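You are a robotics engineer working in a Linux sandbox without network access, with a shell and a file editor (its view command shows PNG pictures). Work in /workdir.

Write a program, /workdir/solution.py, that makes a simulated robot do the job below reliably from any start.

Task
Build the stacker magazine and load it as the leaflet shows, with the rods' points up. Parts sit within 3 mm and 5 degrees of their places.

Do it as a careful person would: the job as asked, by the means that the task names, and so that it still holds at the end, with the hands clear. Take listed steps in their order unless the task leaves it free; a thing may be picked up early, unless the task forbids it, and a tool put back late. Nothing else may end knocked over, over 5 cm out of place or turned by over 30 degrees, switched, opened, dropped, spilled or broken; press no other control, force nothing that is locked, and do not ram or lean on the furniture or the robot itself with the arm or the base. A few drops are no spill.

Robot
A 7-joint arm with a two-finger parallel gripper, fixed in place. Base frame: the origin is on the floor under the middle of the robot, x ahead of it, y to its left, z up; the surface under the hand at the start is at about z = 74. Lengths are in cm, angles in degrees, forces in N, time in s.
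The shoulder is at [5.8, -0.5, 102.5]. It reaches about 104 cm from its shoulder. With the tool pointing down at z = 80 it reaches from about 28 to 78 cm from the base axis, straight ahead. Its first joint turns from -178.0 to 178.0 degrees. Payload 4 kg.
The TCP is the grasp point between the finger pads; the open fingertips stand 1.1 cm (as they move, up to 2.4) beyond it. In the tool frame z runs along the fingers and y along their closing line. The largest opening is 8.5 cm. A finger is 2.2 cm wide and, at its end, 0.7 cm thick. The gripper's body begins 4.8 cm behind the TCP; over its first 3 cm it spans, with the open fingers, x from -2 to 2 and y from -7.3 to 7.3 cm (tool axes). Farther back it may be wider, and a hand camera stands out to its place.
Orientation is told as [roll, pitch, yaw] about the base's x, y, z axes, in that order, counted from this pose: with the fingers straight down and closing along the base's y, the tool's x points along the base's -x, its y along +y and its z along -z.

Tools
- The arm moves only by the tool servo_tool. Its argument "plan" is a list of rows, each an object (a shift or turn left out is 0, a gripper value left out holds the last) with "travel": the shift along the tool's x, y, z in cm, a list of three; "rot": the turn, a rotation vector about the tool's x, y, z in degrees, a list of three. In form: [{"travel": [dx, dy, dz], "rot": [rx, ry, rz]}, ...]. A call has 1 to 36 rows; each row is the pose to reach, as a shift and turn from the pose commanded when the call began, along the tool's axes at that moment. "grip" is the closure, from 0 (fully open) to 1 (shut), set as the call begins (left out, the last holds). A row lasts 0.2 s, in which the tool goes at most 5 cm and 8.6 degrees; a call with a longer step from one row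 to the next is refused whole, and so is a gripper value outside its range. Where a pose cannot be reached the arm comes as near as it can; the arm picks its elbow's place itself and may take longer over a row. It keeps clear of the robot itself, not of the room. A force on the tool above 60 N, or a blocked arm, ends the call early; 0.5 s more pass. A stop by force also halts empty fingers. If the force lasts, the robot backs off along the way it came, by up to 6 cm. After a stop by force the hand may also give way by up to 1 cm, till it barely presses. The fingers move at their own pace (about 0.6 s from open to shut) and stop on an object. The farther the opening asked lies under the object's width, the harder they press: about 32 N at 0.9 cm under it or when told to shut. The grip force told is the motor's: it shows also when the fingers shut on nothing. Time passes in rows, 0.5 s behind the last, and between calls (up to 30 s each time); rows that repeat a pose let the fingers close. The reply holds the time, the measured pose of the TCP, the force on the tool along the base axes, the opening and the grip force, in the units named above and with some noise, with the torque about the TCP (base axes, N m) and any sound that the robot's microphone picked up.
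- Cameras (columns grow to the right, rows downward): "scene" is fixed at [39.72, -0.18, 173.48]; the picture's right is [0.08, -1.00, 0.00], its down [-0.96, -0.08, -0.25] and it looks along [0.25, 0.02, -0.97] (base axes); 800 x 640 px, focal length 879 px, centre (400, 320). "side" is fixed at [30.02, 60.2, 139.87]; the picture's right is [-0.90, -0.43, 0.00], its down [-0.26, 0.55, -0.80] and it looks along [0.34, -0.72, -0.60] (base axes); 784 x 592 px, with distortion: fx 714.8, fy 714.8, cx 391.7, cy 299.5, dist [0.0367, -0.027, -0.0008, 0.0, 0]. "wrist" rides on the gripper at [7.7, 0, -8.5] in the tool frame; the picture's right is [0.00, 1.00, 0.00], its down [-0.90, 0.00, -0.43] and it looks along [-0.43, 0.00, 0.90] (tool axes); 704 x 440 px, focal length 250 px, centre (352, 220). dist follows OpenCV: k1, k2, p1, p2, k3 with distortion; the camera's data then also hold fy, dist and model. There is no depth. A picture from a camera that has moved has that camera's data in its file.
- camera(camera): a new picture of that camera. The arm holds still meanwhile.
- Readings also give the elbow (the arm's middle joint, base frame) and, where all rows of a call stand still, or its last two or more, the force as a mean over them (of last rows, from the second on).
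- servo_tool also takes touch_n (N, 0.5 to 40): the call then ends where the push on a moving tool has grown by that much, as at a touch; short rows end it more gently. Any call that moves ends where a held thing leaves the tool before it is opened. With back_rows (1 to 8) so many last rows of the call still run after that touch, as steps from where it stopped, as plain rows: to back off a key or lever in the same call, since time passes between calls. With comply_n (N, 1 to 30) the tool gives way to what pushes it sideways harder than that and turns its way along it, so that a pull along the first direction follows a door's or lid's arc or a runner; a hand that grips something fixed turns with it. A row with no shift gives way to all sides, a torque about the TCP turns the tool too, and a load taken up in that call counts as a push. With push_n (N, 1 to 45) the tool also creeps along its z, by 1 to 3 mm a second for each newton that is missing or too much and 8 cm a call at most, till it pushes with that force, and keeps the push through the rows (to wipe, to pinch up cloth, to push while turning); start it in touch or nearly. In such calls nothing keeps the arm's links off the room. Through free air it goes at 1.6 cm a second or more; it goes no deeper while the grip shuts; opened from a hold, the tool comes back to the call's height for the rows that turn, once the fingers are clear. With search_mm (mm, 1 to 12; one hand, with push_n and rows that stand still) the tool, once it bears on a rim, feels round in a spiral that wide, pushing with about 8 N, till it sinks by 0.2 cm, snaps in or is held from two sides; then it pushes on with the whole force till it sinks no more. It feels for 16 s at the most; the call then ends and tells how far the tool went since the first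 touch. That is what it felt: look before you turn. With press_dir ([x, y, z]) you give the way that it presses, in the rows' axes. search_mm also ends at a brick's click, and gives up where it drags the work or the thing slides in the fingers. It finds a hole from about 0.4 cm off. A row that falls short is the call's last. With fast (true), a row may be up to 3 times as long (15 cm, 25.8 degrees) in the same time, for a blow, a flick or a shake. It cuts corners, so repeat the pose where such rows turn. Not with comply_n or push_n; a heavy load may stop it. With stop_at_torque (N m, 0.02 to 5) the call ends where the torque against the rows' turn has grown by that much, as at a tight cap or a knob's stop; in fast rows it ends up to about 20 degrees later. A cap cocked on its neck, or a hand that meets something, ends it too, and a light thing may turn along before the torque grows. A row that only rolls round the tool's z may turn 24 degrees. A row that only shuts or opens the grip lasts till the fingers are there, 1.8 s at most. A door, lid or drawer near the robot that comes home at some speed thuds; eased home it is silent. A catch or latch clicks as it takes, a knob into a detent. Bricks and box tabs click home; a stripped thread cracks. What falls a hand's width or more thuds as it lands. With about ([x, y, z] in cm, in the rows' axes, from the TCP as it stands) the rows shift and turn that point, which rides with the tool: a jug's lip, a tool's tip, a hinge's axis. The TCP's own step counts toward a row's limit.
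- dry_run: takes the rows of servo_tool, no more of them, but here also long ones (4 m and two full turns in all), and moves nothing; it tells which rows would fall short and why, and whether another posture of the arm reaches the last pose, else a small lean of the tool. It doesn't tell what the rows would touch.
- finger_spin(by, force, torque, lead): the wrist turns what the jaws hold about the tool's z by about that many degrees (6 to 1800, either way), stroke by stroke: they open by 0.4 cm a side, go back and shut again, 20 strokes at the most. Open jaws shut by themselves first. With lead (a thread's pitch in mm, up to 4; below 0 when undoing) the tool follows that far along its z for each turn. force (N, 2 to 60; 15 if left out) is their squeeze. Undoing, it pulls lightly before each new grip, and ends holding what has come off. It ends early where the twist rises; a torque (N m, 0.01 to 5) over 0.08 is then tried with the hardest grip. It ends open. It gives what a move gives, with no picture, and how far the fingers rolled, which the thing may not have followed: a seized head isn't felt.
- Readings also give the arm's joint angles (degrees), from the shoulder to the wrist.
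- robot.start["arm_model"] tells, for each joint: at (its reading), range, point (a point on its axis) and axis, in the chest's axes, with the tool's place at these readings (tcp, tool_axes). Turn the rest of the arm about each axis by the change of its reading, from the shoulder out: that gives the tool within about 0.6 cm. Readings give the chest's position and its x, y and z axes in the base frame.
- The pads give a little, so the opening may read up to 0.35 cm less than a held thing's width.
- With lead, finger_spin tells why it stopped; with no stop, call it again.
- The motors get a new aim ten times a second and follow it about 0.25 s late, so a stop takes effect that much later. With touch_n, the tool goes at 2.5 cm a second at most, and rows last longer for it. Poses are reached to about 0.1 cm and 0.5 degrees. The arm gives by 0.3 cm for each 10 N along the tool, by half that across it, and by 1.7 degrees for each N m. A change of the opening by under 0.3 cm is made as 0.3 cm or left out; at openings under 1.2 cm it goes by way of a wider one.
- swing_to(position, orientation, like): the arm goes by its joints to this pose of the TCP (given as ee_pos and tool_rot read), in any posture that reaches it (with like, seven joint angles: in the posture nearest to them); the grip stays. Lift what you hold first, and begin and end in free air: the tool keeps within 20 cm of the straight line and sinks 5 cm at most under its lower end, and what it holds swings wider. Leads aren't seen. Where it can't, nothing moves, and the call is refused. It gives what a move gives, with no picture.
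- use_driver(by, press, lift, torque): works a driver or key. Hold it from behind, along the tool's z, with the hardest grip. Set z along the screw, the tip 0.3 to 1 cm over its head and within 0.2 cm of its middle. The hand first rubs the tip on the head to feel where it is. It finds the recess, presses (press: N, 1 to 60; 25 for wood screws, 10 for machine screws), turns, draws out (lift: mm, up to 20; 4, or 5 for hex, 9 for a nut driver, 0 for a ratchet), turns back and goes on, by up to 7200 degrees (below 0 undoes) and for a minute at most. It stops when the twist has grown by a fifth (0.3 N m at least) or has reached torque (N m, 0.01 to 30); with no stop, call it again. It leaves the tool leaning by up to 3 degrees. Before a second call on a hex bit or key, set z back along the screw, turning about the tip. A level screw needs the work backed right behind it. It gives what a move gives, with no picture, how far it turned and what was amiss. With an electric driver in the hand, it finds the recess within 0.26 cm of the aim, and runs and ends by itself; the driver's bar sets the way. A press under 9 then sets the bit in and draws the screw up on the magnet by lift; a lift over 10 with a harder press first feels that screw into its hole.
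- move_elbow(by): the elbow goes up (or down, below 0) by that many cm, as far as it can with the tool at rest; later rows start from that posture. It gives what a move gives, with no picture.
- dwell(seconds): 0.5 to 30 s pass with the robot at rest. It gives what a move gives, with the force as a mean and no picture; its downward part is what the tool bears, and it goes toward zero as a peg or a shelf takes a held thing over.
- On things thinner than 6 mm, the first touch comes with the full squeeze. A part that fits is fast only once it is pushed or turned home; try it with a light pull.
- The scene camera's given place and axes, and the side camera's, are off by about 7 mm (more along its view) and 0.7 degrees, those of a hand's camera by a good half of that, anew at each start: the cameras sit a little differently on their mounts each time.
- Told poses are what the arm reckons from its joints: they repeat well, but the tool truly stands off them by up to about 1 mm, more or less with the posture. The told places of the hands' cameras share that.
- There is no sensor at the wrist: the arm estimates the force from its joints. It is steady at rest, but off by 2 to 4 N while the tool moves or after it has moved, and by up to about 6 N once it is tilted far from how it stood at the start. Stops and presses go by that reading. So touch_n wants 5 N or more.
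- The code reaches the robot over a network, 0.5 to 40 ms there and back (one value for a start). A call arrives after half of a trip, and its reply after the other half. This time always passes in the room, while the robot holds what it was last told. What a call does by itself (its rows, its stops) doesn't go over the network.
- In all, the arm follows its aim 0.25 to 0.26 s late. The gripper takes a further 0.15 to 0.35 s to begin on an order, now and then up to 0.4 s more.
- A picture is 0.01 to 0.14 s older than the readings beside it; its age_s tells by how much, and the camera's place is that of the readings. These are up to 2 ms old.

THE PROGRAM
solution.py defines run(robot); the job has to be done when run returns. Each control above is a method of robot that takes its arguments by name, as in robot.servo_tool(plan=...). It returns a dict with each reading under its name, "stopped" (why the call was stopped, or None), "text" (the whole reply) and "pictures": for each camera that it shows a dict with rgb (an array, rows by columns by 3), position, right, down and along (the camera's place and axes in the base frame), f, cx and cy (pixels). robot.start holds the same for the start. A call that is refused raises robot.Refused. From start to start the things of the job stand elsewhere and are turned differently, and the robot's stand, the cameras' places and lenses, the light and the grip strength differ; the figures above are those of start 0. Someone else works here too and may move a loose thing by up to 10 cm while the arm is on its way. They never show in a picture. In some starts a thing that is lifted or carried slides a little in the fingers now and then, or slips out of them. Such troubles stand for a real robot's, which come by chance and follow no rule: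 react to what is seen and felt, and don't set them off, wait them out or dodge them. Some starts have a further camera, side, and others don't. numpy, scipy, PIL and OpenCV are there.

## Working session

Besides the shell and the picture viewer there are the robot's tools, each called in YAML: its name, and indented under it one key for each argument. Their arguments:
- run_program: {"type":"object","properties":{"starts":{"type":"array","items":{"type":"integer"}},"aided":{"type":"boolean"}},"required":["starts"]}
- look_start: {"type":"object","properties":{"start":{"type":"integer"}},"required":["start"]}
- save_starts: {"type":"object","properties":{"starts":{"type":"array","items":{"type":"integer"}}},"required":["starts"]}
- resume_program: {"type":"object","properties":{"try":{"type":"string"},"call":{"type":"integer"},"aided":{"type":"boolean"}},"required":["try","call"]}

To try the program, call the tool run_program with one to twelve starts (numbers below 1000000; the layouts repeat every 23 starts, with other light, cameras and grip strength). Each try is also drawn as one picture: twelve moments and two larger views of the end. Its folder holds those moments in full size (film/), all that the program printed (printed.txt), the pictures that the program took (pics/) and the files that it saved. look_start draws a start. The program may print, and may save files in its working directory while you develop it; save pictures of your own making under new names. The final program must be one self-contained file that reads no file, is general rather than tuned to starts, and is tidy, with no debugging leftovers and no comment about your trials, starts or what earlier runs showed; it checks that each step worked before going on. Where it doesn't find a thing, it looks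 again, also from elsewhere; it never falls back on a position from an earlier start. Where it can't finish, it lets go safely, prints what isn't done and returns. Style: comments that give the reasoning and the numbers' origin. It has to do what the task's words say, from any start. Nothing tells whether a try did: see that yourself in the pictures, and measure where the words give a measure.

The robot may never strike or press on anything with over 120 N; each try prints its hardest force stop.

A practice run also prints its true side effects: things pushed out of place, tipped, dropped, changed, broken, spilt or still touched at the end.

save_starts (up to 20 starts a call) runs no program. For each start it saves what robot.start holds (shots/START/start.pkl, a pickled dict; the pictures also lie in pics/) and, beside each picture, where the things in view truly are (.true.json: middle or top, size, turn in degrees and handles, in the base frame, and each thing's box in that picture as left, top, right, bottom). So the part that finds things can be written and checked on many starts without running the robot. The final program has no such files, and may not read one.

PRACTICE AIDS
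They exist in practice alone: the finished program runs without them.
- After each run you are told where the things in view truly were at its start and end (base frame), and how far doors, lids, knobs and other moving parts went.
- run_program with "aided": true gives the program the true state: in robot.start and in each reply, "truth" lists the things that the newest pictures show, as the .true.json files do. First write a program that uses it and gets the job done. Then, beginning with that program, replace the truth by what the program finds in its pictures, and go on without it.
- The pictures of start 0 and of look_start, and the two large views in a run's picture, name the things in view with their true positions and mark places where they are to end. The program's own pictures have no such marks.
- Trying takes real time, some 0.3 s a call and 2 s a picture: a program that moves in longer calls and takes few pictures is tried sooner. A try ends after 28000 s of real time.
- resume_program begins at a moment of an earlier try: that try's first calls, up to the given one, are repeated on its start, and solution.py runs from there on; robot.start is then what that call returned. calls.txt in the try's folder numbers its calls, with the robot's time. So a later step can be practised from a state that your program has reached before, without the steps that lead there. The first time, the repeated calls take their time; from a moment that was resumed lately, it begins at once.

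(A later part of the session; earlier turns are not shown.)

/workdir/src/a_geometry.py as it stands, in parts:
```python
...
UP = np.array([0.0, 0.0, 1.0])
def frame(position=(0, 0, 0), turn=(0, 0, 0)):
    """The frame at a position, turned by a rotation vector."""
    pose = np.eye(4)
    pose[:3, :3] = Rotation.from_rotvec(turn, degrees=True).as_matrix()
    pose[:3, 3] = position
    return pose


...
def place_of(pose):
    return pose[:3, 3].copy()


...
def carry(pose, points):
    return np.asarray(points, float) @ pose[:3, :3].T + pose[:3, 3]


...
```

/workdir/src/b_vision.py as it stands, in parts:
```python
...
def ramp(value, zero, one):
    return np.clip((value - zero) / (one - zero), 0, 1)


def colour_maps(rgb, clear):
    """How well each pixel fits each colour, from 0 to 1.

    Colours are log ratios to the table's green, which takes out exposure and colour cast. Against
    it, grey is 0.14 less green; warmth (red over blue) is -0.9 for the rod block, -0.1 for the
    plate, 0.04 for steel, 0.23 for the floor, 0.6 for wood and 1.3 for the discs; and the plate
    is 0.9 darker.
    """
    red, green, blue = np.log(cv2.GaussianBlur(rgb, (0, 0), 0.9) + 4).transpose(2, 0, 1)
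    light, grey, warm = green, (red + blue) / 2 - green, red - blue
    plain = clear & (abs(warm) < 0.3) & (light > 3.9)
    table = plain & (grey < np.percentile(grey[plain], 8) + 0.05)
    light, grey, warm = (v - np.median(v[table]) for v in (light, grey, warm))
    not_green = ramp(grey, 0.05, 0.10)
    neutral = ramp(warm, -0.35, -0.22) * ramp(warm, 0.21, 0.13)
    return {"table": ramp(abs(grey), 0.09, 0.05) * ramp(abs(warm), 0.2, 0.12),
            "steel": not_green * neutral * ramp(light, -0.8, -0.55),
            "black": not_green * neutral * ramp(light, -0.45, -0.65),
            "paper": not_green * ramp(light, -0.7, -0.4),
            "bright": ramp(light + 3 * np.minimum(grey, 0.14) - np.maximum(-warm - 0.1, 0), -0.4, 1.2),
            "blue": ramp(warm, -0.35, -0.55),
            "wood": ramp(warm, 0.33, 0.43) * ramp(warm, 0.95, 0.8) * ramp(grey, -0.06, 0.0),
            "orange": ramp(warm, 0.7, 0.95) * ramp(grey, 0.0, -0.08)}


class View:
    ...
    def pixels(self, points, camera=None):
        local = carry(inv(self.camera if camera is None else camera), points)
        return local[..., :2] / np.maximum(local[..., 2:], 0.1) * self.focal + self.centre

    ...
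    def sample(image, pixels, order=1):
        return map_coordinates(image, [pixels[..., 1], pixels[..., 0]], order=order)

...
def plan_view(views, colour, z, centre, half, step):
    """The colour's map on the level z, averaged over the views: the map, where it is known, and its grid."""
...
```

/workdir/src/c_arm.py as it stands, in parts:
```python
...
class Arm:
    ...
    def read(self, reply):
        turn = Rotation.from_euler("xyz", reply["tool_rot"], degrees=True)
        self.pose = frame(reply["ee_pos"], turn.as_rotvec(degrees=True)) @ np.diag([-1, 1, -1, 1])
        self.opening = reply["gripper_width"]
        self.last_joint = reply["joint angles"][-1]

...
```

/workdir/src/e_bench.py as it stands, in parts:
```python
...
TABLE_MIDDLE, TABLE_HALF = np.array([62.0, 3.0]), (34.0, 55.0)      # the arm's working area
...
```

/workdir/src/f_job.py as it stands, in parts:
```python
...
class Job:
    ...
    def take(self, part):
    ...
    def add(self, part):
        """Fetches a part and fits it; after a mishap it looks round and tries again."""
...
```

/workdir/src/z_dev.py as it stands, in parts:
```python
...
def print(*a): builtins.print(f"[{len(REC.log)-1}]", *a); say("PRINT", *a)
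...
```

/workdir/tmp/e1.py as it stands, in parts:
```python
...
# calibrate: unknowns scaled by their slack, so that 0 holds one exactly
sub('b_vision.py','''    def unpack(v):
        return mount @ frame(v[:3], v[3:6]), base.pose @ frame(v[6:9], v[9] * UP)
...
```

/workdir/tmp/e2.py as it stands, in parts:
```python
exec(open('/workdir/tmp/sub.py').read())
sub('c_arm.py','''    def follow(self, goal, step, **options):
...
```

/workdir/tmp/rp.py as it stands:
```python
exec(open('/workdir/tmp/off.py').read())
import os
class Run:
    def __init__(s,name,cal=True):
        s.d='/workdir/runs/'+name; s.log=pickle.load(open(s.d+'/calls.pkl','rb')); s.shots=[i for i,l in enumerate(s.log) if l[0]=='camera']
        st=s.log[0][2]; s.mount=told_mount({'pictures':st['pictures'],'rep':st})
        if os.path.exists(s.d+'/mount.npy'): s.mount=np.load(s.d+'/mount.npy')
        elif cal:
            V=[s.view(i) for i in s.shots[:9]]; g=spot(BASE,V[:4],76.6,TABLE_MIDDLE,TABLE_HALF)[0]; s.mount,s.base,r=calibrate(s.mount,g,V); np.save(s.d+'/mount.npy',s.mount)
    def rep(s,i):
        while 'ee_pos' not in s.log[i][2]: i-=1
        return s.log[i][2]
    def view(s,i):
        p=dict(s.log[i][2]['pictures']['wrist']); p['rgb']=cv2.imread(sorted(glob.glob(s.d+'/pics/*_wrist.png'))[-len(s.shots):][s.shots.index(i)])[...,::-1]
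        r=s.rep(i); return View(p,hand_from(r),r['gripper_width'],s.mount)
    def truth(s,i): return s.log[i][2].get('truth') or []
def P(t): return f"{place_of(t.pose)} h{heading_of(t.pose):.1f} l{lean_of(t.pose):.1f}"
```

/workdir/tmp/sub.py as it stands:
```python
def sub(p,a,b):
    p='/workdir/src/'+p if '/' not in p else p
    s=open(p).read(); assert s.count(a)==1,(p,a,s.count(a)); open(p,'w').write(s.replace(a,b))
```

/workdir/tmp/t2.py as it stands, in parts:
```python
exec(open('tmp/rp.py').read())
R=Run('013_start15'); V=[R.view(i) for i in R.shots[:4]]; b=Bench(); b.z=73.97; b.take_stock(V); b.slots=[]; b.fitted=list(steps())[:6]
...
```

View /workdir/start0/pics/000_scene.png

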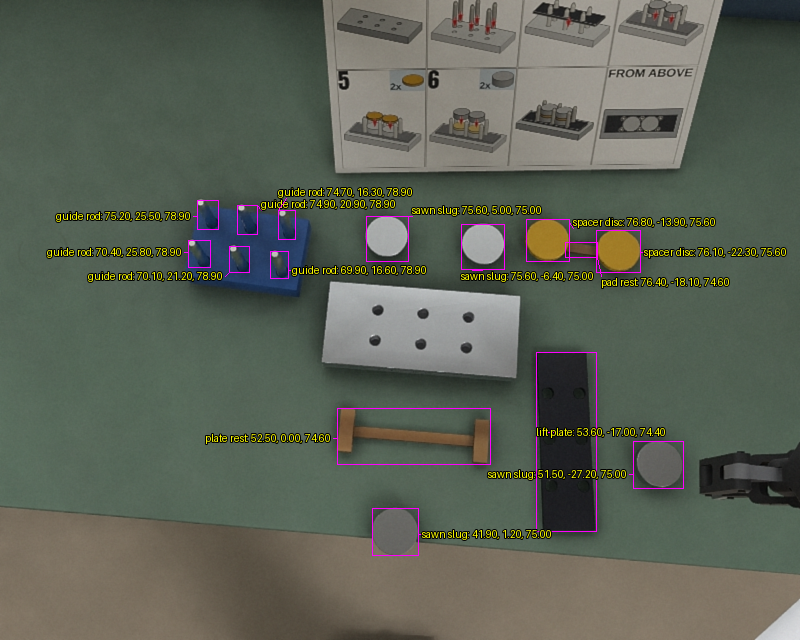

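```bash
cd /workdir && for r in 011_start2 011_start5 011_start13 013_start227; do echo $r; ls runs/$r/pics | wc -l; python - <<E
exec(open('tmp/rp.py').read())
R=Run('$r')
print(R.shots)
for i in R.shots[-14:]:
    t=[ (x['centre'],x['yaw'],x['tilt']) for x in R.truth(i) if 'rod' in x['name'] and x['tilt']>20]
    v=R.rep(i); print(i,v['ee_pos'],v['tool_rot'],t)
E
done; cat tmp/exp_drop.py
```

```text
011_start2
52
[3, 5, 7, 9, 11, 13, 15, 17, 19, 27, 37, 47, 58, 69, 80, 91, 93, 104, 106, 116, 118, 120, 122]
27 [54.19, 28.18, 86.96] [0.1, -0.2, -167.0] []
37 [58.25, 25.66, 86.93] [-0.2, 0.1, -152.3] []
47 [56.61, 32.16, 86.96] [-0.1, 0.1, -167.1] []
58 [60.63, 29.68, 86.98] [0.1, -0.1, -151.8] [([57.1, 23.2, 74.6], -121.0, 90)]
69 [59.03, 35.97, 87.12] [-0.2, 0.1, -167.0] [([57.2, 23.3, 74.6], -122.0, 90), ([54.0, 22.5, 74.6], -104.0, 90)]
80 [63.06, 33.46, 86.86] [0.2, 0.1, -151.8] [([55.3, 20.5, 77.4], 159.0, 93), ([57.2, 23.3, 74.6], -122.0, 90), ([54.0, 22.5, 74.6], -104.0, 90)]
91 [40.38, -11.64, 86.99] [-0.1, 0.2, 164.9] [([55.3, 20.5, 77.4], 159.0, 93), ([57.2, 23.3, 74.6], -122.0, 90), ([54.6, 7.9, 77.2], -16.0, 90), ([54.0, 22.5, 74.6], -104.0, 90)]
93 [40.4, -11.71, 79.94] [0.2, 0.1, 165.0] [([55.3, 20.5, 77.4], 159.0, 93), ([57.2, 23.3, 74.6], -122.0, 90), ([54.6, 7.9, 77.2], -16.0, 90), ([54.0, 22.5, 74.6], -104.0, 90)]
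104 [63.13, -5.88, 87.1] [0.6, 1.3, -135.1] [([55.3, 20.5, 77.4], 159.0, 93), ([57.2, 23.3, 74.6], -122.0, 90), ([54.6, 7.9, 77.2], -16.0, 90), ([54.0, 22.5, 74.6], -104.0, 90)]
106 [63.2, -5.96, 79.95] [-0.1, -0.1, -134.9] [([55.3, 20.5, 77.4], 159.0, 93), ([57.2, 23.3, 74.6], -122.0, 90), ([54.6, 7.9, 77.2], -16.0, 90), ([54.0, 22.5, 74.6], -104.0, 90)]
116 [61.93, 35.91, 99.94] [-0.1, 25.0, 180.0] []
118 [62.05, 14.15, 99.91] [-0.1, 24.9, 180.0] []
120 [61.97, -7.96, 100.02] [-0.2, 24.9, 179.9] []
122 [62.03, -30.04, 100.02] [-0.1, 25.2, -180.0] []
011_start5
64
[3, 5, 7, 9, 11, 13, 15, 17, 19, 27, 37, 47, 58, 68, 79, 90, 92, 103, 105, 115, 117, 119, 121, 123, 125, 127, 129, 131, 133]
90 [46.41, -7.28, 87.01] [-0.3, -0.3, 164.9] [([52.6, 25.3, 74.6], 149.0, 90), ([59.7, 24.3, 74.6], -93.0, 90), ([49.6, 24.1, 74.6], 140.0, 90), ([59.7, 11.9, 77.2], -156.0, 90)]
92 [46.41, -7.23, 79.83] [-0.1, -0.3, 165.0] [([52.6, 25.3, 74.6], 149.0, 90), ([59.7, 24.3, 74.6], -93.0, 90), ([49.6, 24.1, 74.6], 140.0, 90), ([59.7, 11.9, 77.2], -156.0, 90)]
103 [65.51, -11.2, 87.07] [-0.5, 1.3, 135.2] [([52.6, 25.3, 74.6], 149.0, 90), ([59.7, 24.3, 74.6], -93.0, 90), ([49.6, 24.1, 74.6], 140.0, 90), ([59.7, 11.9, 77.2], -156.0, 90)]
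105 [65.54, -11.18, 79.83] [0.0, 0.1, 135.2] [([52.6, 25.3, 74.6], 149.0, 90), ([59.7, 24.3, 74.6], -93.0, 90), ([49.6, 24.1, 74.6], 140.0, 90), ([59.7, 11.9, 77.2], -156.0, 90)]
115 [62.02, 36.0, 99.95] [0.1, 24.9, 179.8] [([52.6, 25.3, 74.6], 149.0, 90), ([59.7, 24.3, 74.6], -93.0, 90), ([49.6, 24.1, 74.6], 140.0, 90), ([59.7, 11.9, 77.2], -156.0, 90)]
117 [62.03, 13.97, 99.96] [-0.3, 24.9, 179.9] [([52.6, 25.3, 74.6], 149.0, 90), ([59.7, 24.3, 74.6], -93.0, 90), ([49.6, 24.1, 74.6], 140.0, 90), ([59.7, 11.9, 77.2], -156.0, 90)]
119 [61.99, -8.07, 100.01] [0.0, 25.1, 180.0] [([52.6, 25.3, 74.6], 149.0, 90), ([59.7, 24.3, 74.6], -93.0, 90), ([49.6, 24.1, 74.6], 140.0, 90), ([59.7, 11.9, 77.2], -156.0, 90)]
121 [62.07, -29.98, 100.03] [-0.2, 25.2, -179.9] [([52.6, 25.3, 74.6], 149.0, 90), ([59.7, 24.3, 74.6], -93.0, 90), ([49.6, 24.1, 74.6], 140.0, 90), ([59.7, 11.9, 77.2], -156.0, 90)]
123 [52.71, 25.33, 87.95] [0.1, 0.1, 172.4] [([52.6, 25.3, 74.6], 149.0, 90), ([59.7, 24.3, 74.6], -93.0, 90), ([49.6, 24.1, 74.6], 140.0, 90), ([59.7, 11.9, 77.2], -156.0, 90)]
125 [47.57, 35.14, 87.94] [0.2, -0.1, -143.5] [([52.6, 25.3, 74.6], 149.0, 90), ([59.7, 24.3, 74.6], -93.0, 90), ([49.6, 24.1, 74.6], 140.0, 90), ([59.7, 11.9, 77.2], -156.0, 90)]
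127 [46.84, 30.51, 87.99] [-0.2, -0.2, 137.8] [([52.6, 25.3, 74.6], 149.0, 90), ([59.7, 24.3, 74.6], -93.0, 90), ([49.6, 24.1, 74.6], 140.0, 90), ([59.7, 11.9, 77.2], -156.0, 90)]
129 [59.73, 24.29, 87.9] [0.1, -0.3, -136.3] [([52.6, 25.3, 74.6], 149.0, 90), ([59.7, 24.3, 74.6], -93.0, 90), ([49.6, 24.1, 74.6], 140.0, 90), ([59.7, 11.9, 77.2], -156.0, 90)]
131 [49.53, 24.07, 87.97] [0.1, 0.3, -143.5] [([52.6, 25.3, 74.6], 149.0, 90), ([59.7, 24.3, 74.6], -93.0, 90), ([49.6, 24.1, 74.6], 140.0, 90), ([59.7, 11.9, 77.2], -156.0, 90)]
133 [59.75, 11.83, 88.01] [0.1, -0.1, 125.2] [([52.6, 25.3, 74.6], 149.0, 90), ([59.7, 24.3, 74.6], -93.0, 90), ([49.6, 24.1, 74.6], 140.0, 90), ([59.7, 11.9, 77.2], -156.0, 90)]
011_start13
64
[3, 5, 7, 9, 11, 13, 15, 17, 19, 27, 37, 47, 58, 69, 80, 91, 93, 104, 106, 116, 118, 120, 122, 124, 126, 128, 130, 132, 134]
91 [38.47, -9.1, 86.9] [-0.2, 0.1, 165.1] [([59.8, 14.7, 77.2], 14.0, 90), ([63.7, 2.1, 77.2], 9.0, 90), ([47.8, 19.0, 74.6], 15.0, 90), ([46.4, 15.1, 74.6], 61.0, 90)]
93 [38.48, -9.06, 79.77] [-0.1, 0.0, 165.2] [([59.8, 14.7, 77.2], 14.0, 90), ([63.7, 2.1, 77.2], 9.0, 90), ([47.8, 19.0, 74.6], 15.0, 90), ([46.4, 15.1, 74.6], 61.0, 90)]
104 [62.58, -6.32, 86.9] [0.0, -0.2, 134.8] [([59.8, 14.7, 77.2], 14.0, 90), ([63.7, 2.1, 77.2], 9.0, 90), ([47.8, 19.0, 74.6], 15.0, 90), ([46.4, 15.1, 74.6], 61.0, 90)]
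106 [62.48, -6.37, 79.82] [0.0, -0.1, 134.9] [([59.8, 14.7, 77.2], 14.0, 90), ([63.7, 2.1, 77.2], 9.0, 90), ([47.8, 19.0, 74.6], 15.0, 90), ([46.4, 15.1, 74.6], 61.0, 90)]
116 [62.03, 35.95, 99.95] [0.1, 25.0, -179.8] [([59.8, 14.7, 77.2], 14.0, 90), ([64.4, 2.2, 77.2], 9.0, 91), ([47.8, 19.0, 74.6], 15.0, 90), ([46.4, 15.1, 74.6], 61.0, 90)]
118 [61.92, 14.01, 99.89] [0.0, 25.0, -179.8] [([59.8, 14.7, 77.2], 14.0, 90), ([64.4, 2.2, 77.2], 9.0, 91), ([47.8, 19.0, 74.6], 15.0, 90), ([46.4, 15.1, 74.6], 61.0, 90)]
120 [61.94, -7.98, 99.99] [-0.1, 25.1, -179.8] [([59.8, 14.7, 77.2], 14.0, 90), ([64.4, 2.2, 77.2], 9.0, 91), ([47.8, 19.0, 74.6], 15.0, 90), ([46.4, 15.1, 74.6], 61.0, 90)]
122 [61.97, -30.04, 99.96] [-0.1, 25.0, -179.8] [([59.8, 14.7, 77.2], 14.0, 90), ([64.4, 2.2, 77.2], 9.0, 91), ([47.8, 19.0, 74.6], 15.0, 90), ([46.4, 15.1, 74.6], 61.0, 90)]
124 [59.91, 14.62, 88.03] [0.1, 0.2, 157.5] [([59.8, 14.7, 77.2], 14.0, 90), ([64.4, 2.2, 77.2], 9.0, 91), ([47.8, 19.0, 74.6], 15.0, 90), ([46.4, 15.1, 74.6], 61.0, 90)]
126 [64.38, 2.21, 87.96] [0.1, 0.0, -145.7] [([59.8, 14.7, 77.2], 14.0, 90), ([64.4, 2.2, 77.2], 9.0, 91), ([47.8, 19.0, 74.6], 15.0, 90), ([46.4, 15.1, 74.6], 61.0, 90)]
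128 [55.36, 30.45, 87.98] [0.2, 0.3, 171.8] [([59.8, 14.7, 77.2], 14.0, 90), ([64.4, 2.2, 77.2], 9.0, 91), ([47.8, 19.0, 74.6], 15.0, 90), ([46.4, 15.1, 74.6], 61.0, 90)]
130 [47.8, 19.08, 87.96] [0.0, 0.2, 149.7] [([59.8, 14.7, 77.2], 14.0, 90), ([64.4, 2.2, 77.2], 9.0, 91), ([47.8, 19.0, 74.6], 15.0, 90), ([46.4, 15.1, 74.6], 61.0, 90)]
132 [46.44, 15.12, 87.99] [-0.1, -0.1, 173.1] [([59.8, 14.7, 77.2], 14.0, 90), ([64.4, 2.2, 77.2], 9.0, 91), ([47.8, 19.0, 74.6], 15.0, 90), ([46.4, 15.1, 74.6], 61.0, 90)]
134 [59.06, 27.39, 87.93] [0.0, -0.1, -132.3] [([59.8, 14.7, 77.2], 14.0, 90), ([64.4, 2.2, 77.2], 9.0, 91), ([47.8, 19.0, 74.6], 15.0, 90), ([46.4, 15.1, 74.6], 61.0, 90)]
013_start227
120
[3, 5, 7, 9, 11, 13, 15, 17, 19, 28, 35, 48, 56, 58, 60, 62, 70, 77, 90, 97, 110, 119, 121, 123, 125, 133, 140, 145, 150, 161, 163, 165, 167, 170, 177, 182, 187, 198, 200, 202, 204, 208, 210, 212, 214, 217, 219, 221, 223, 227, 229, 231, 233, 237, 239, 241, 243]
212 [48.02, -0.02, 100.0] [0.0, -0.1, 89.9] [([61.6, 1.3, 77.2], 159.0, 90)]
214 [48.04, -21.98, 100.05] [0.0, 0.0, 89.9] [([61.6, 1.3, 77.2], 159.0, 90)]
217 [57.98, -30.0, 100.03] [0.1, 0.0, 90.0] [([61.6, 1.3, 77.2], 159.0, 90)]
219 [57.99, -7.95, 100.06] [0.0, 0.0, 90.0] [([61.6, 1.3, 77.2], 159.0, 90)]
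221 [57.99, 14.02, 99.95] [0.1, 0.2, 90.1] [([61.6, 1.3, 77.2], 159.0, 90)]
223 [57.96, 36.05, 99.86] [0.1, 0.2, 90.1] [([61.6, 1.3, 77.2], 159.0, 90)]
227 [55.0, 30.05, 99.98] [0.3, -0.1, -90.0] [([61.6, 1.3, 77.2], 159.0, 90)]
229 [55.0, 7.95, 100.01] [0.0, 0.1, -90.0] [([61.6, 1.3, 77.2], 159.0, 90)]
231 [54.97, -14.05, 99.96] [0.0, 0.1, -90.0] [([61.6, 1.3, 77.2], 159.0, 90)]
233 [54.97, -36.01, 100.01] [-0.1, 0.0, -90.0] [([61.6, 1.3, 77.2], 159.0, 90)]
237 [47.97, -21.95, 100.05] [-0.2, 0.1, 89.8] [([61.6, 1.3, 77.2], 159.0, 90)]
239 [47.99, 0.02, 100.03] [-0.2, 0.0, 89.9] [([61.6, 1.3, 77.2], 159.0, 90)]
241 [47.96, 22.04, 99.95] [0.2, 0.1, 89.9] [([61.6, 1.3, 77.2], 159.0, 90)]
243 [47.89, 44.02, 99.96] [0.3, 0.1, 90.0] [([61.6, 1.3, 77.2], 159.0, 90)]
def run(robot):
    global REC
    REC = Rec(robot); job = Job(REC); arm, bench = job.arm, job.bench
    rng = np.random.default_rng(int(robot.start["joint angles"][0] * 100) % 1000)
    try:
        job.get_bearings()
        parts = list(steps())
        for k, part in enumerate(parts[:6] + parts[7:8] + parts[9:10]):
            try: job.take(part)
            except Mishap as m:
                print(m); continue
            if k != 0: arm.rise()
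            else: arm.move(raised(arm.aim, 1.5))
            goal = lifted(job.best_seat(arm.held, bench.base.pose @ part.pose, bench.obstacles())[1], arm.held)
            if k < 2: poses = arm.path(raised(arm.aim, 3), 1.0)
            else:
                poses = arm.path(goal, 4.5); n = int(rng.uniform(0.1, 0.7) * len(poses))
                if n: arm.servo(poses[:n])
                poses = poses[n:n + 4]
            w = arm.held.shape.width; arm.held = None
            at = place_of(arm.aim)
            arm.servo(poses, grip=1 - (w + 1) / 8.5)
            REC.dwell(seconds=3)
            say("dropped", part.shape.name, at, REC.log[-2][2]["text"][-200:].replace("\n", "|"))
        views = job.look_round()
        seen = {}
        for n, kw, r in REC.log[-12:]:
            for t in (r.get("truth") or []) if n == "camera" else []: seen[tuple(t["centre"])] = t
        for t in seen.values():
            if "guide" in t["name"]:
                say(t)
                arm.travel(within_reach(hand_at(np.array(t["centre"][:2] + [88.0]), -t["yaw"] * 0 + rng.uniform(-60, 60)))); arm.look()
    except Exception: print(traceback.format_exc())
    pickle.dump(REC.log, open("calls.pkl", "wb"))
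```

```bash
cd /workdir && python - <<E
exec(open('tmp/rp.py').read())
ims=[]
for r,ids in (('011_start5',[123,127,129,133]),('011_start13',[124,126,130,132])):
    R=Run(r)
    for i in ids:
        v=R.view(i); ims.append(v.rgb[...,::-1].astype('u1'))
im=np.vstack([np.hstack(ims[k:k+2]) for k in range(0,8,2)])
cv2.imwrite('tmp/a.png',im)
E
```

```text
(no output)
```

View /workdir/tmp/a.png

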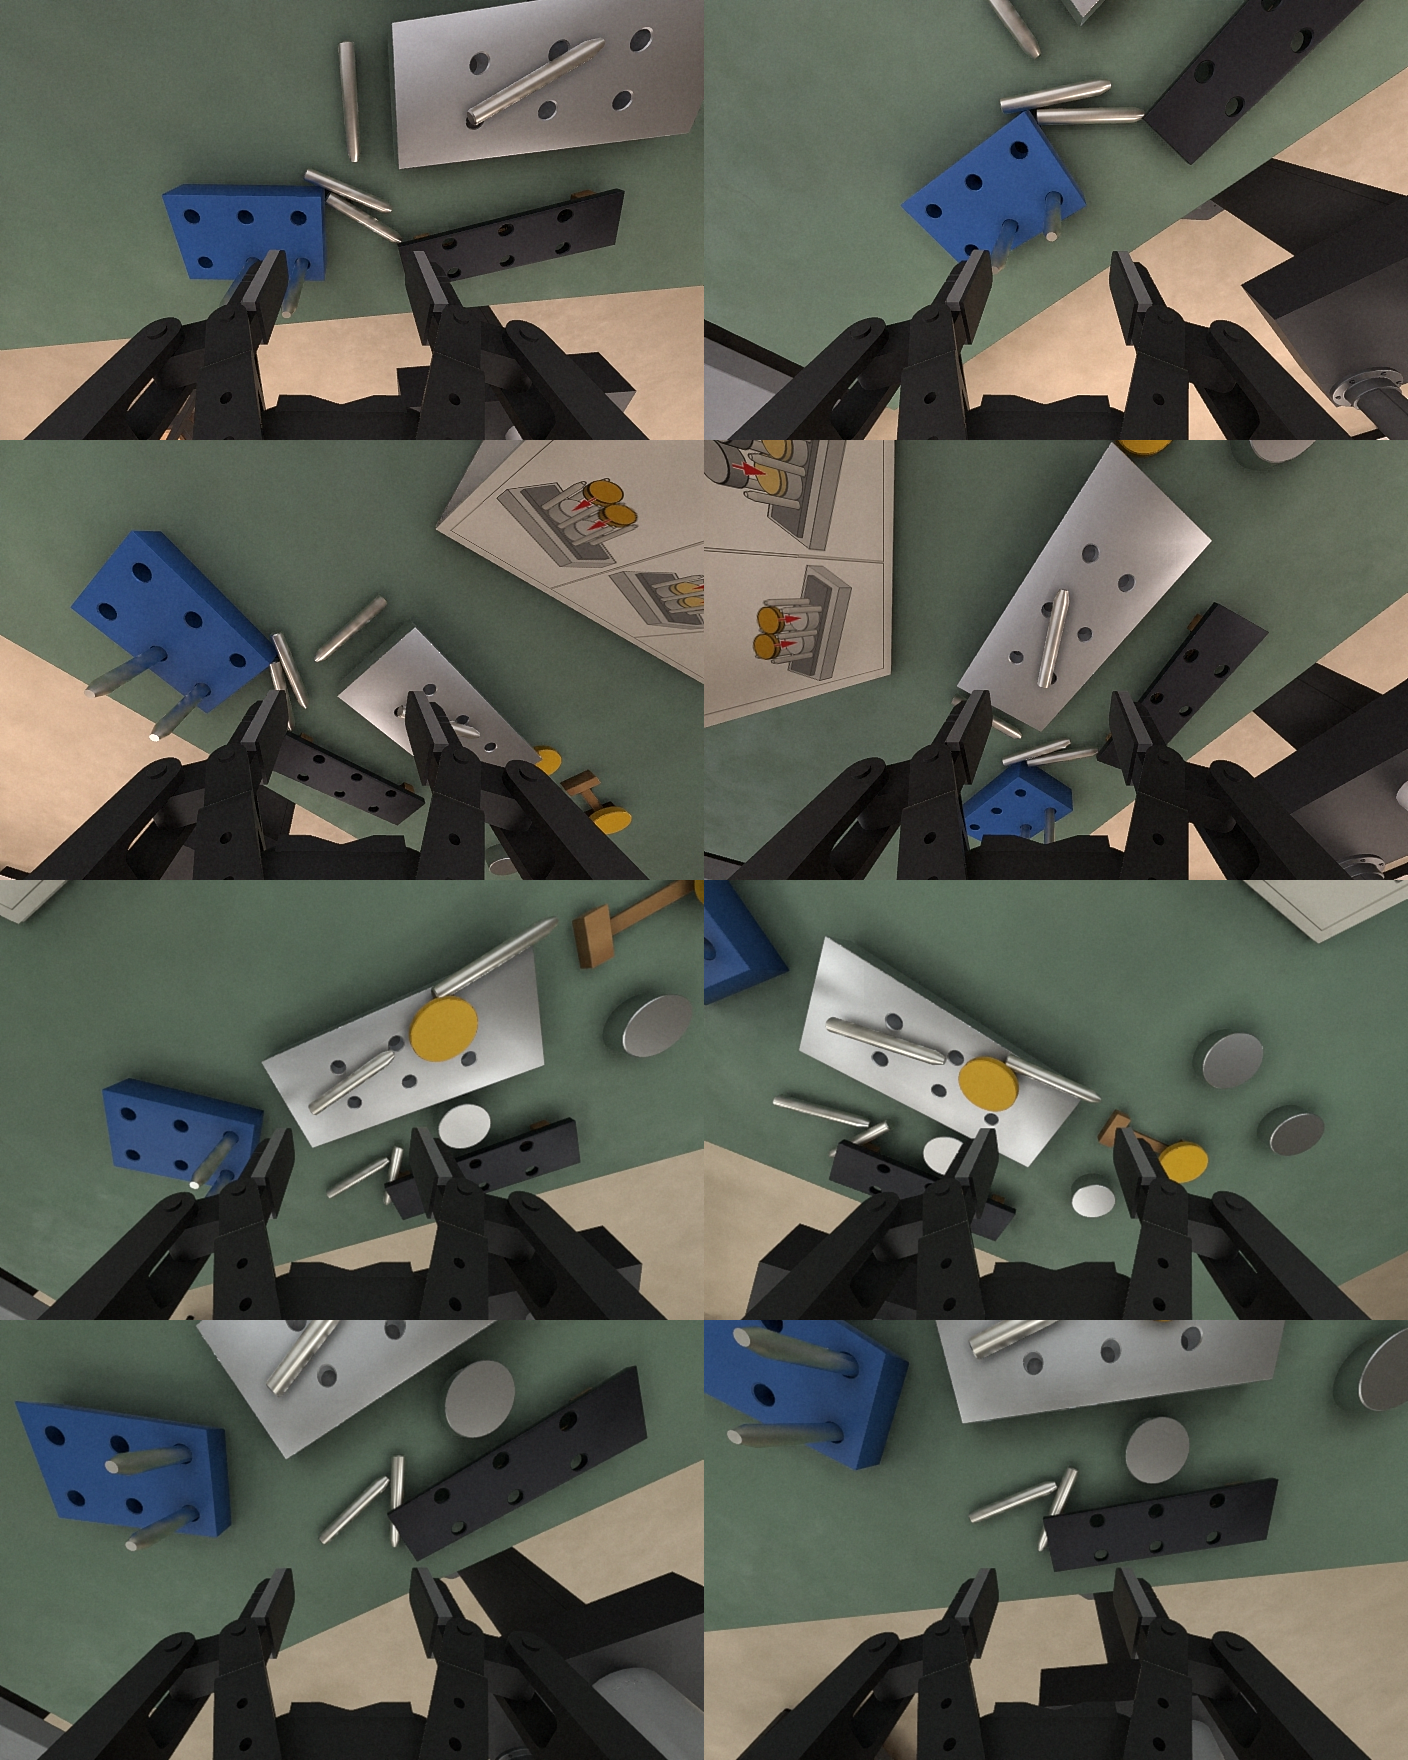

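```bash
cd /workdir && python - <<'E'
exec(open('tmp/sub.py').read())
sub('b_vision.py','''            "bright": ramp(light + 3 * np.minimum(grey, 0.14) - np.maximum(-warm - 0.1, 0), -0.4, 1.2),
''','''            "bright": ramp(light + 3 * np.minimum(grey, 0.14) - np.maximum(-warm - 0.1, 0), -0.4, 1.2),
            "gleam": np.maximum(light + 3 * np.minimum(grey, 0.14) - 2 * np.maximum(abs(warm - 0.05) - 0.2, 0), -0.2),
''')
E
cat > tmp/t_rod.py <<'E'
exec(open('/workdir/tmp/rp.py').read())
def strip(image, heading, step, length, width, along=0.0, aside=0.0):
    size = int((np.hypot(length / 2 + abs(along), width / 2 + abs(aside))) / step) + 2
    cells = np.arange(-size, size + 1) * step
    x, y = np.meshgrid(cells, cells)
    cos, sin = np.cos(np.radians(heading)), np.sin(np.radians(heading))
    k = ramp(np.maximum(abs(abs(x * cos + y * sin) - along) - length / 2, abs(y * cos - x * sin - aside) - width / 2), step / 2, -step / 2).astype('f4')
    return cv2.filter2D(image, -1, k / k.sum())
def spot_rods(views, z, centre, half, least=0.1):
    step = 0.2
    level, known, grid = plan_view(views, "gleam", z, centre[:2], np.add(half, 5), step)
    level=level.astype('f4'); level[known==0]=3
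    headings = range(0, 180, 4); scores=[]
    for h in headings:
        ridge = strip(level, h, step, 1.2, 0.5) - np.maximum(*(strip(level, h, step, 1.2, 0.2, aside=a) for a in (-0.65, 0.65)))
        ridge = np.clip(ridge, 0, 0.3)*known / 0.3
        scores.append(strip(ridge, h, step, 7.6, 0.2) - 0.5*strip(ridge, h, step, 1.5, 0.2, along=5.7))
    score, heading = np.max(scores, axis=0), np.take(headings, np.argmax(scores, axis=0))
    out=[]; s0=score.copy()
    while score.max() > least and len(out) < 8:
        cell = np.unravel_index(score.argmax(), score.shape)
        out.append((round(float(score.max()),2),grid[cell],heading[cell]))
        score[norm(grid - grid[cell], axis=-1) < 2] = 0
    return out,level,s0
if __name__=='__main__':
  for r,ids in (('011_start5',[115,117,119,121]),('011_start13',[116,118,120,122]),('013_start227',[217,219,221,223]),('013_start227',[227,229,231,233])):
    R=Run(r); V=[R.view(i) for i in ids]
    print(r,{tuple(x['centre']) for i in ids for x in R.truth(i) if 'rod' in x['name'] and x['tilt']>20})
    for z in (74.8,77.4):
        t0=time.time(); o,l,s=spot_rods(V,z,TABLE_MIDDLE,TABLE_HALF,0.3); print(z,round(time.time()-t0,1),' '.join(f"{a}{b[:2]}h{c}" for a,b,c in o))
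E
python tmp/t_rod.py
```

```text
011_start5 {(52.6, 25.3, 74.6), (59.7, 11.9, 77.2), (49.6, 24.1, 74.6), (59.7, 24.3, 74.6)}
74.8 1.8 1.0[59.4 24.2]h0 0.98[52.6 25.2]h56 0.96[49.6 24.2]h48 0.78[61.4 24.2]h176 0.75[53.8 27. ]h60 0.69[48.2 22.6]h44 0.69[57.4 24.2]h4 0.68[51.6 23.4]h56
77.4 1.7 0.8[59.6 12. ]h112 0.65[54.6 24.6]h56 0.57[60.6  9.8]h116 0.56[53.4 22.8]h56 0.54[48.8 21.4]h44 0.53[55.8 26.2]h56 0.52[50.4 23. ]h48 0.49[61.6 25. ]h0
011_start13 {(59.8, 14.7, 77.2), (47.8, 19.0, 74.6), (64.4, 2.2, 77.2), (46.4, 15.1, 74.6)}
74.8 1.7 0.95[47.6 19.6]h108 0.9[64.4  1.4]h100 0.87[63.8  7. ]h92 0.8[64.   4.2]h96 0.72[48.2 17.2]h100 0.7[47.6 14.6]h148 0.64[49.4 13.6]h152 0.61[64.8 -0.6]h104
77.4 1.6 0.98[64.4  2. ]h100 0.93[48.8 19.2]h104 0.83[64.   5.6]h92 0.72[64.8  0. ]h104 0.69[63.8  7.6]h92 0.65[49.4 17.2]h108 0.63[48.4 14.6]h152 0.62[50.2 13.6]h148
013_start227 {(61.6, 1.3, 77.2)}
74.8 1.7 0.71[101.  -14.2]h88 0.58[101.  -16.2]h88 0.5[62.   1.4]h68 0.49[101.  -12.2]h92 0.48[69.4  6.8]h92 0.43[69.4  1. ]h92 0.4[69.4 -3.8]h88 0.4[62.8  3.4]h64
77.4 1.6 0.86[61.6  1.2]h68 0.57[62.4  3.2]h68 0.57[68.4  4.8]h88 0.55[68.4 -0.8]h92 0.52[60.8 -1. ]h72 0.49[68.4  1.2]h88 0.47[68.6 -2.8]h96 0.42[23.  18.8]h0
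013_start227 {(61.6, 1.3, 77.2)}
74.8 1.7 0.48[62.4  1.2]h68 0.46[61.6 -1.4]h76 0.45[37.  18.2]h0 0.4[63.4  3.2]h64 0.4[100.8  11.4]h0 0.37[101.    2.4]h0 0.36[36.6  3.2]h0 0.36[23.   2.2]h0
77.4 1.6 0.76[61.8  1.4]h68 0.53[61.  -0.6]h64 0.48[62.6  3.4]h72 0.48[94.4 -6.6]h68 0.39[93.2  3.8]h168 0.39[95.2  3.4]h168 0.35[95.2 -4.6]h68 0.34[92.  2.]h76
```

```bash
cd /workdir && cat > tmp/t_rod2.py <<'E'
exec(open('/workdir/tmp/rp.py').read())
def unrolled(view, pose, along, aside, image):
    axis = carry(pose, np.outer(along, UP))
    side = np.cross(pose[:3, 2], place_of(pose) - place_of(view.camera)); side/=norm(side)
    px = view.pixels(axis[:, None] + aside[None, :, None] * side)
    return view.sample(image, px)
def lying(c,h): return frame(c,h*UP)@frame(turn=(0,90,0))
rows=[]
for r,ids,rods in (('011_start5',[117,123,125,127,129,131,133],[((59.7,24.3,74.6),-3),((52.6,25.3,74.6),59),((59.7,11.9,77.2),114)]),('011_start13',[118,124,126,128,130,132,134],[((59.8,14.7,77.2),104),((47.8,19,74.6),105),((64.4,2.2,77.2),99)])):
    R=Run(r); V=[R.view(i) for i in ids]
    for c,h in rods:
        row=[]
        for v in V:
            a=np.arange(-5.5,5.5,.055); b=np.arange(-1.5,1.5,.055)
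            u=unrolled(v,lying(c,h),a,b,v.colours['gleam']); g=np.stack([unrolled(v,lying(c,h),a,b,v.rgb[...,k]) for k in (2,1,0)],-1)
            row+= [g.transpose(1,0,2)]
            row+= [np.repeat(np.clip((u.T+.2)*130,0,255)[...,None],3,2)]
        rows.append(np.vstack(row))
cv2.imwrite('/workdir/tmp/a.png',np.hstack(rows).astype('u1'))
E
python tmp/t_rod2.py
```

```text
(no output)
```

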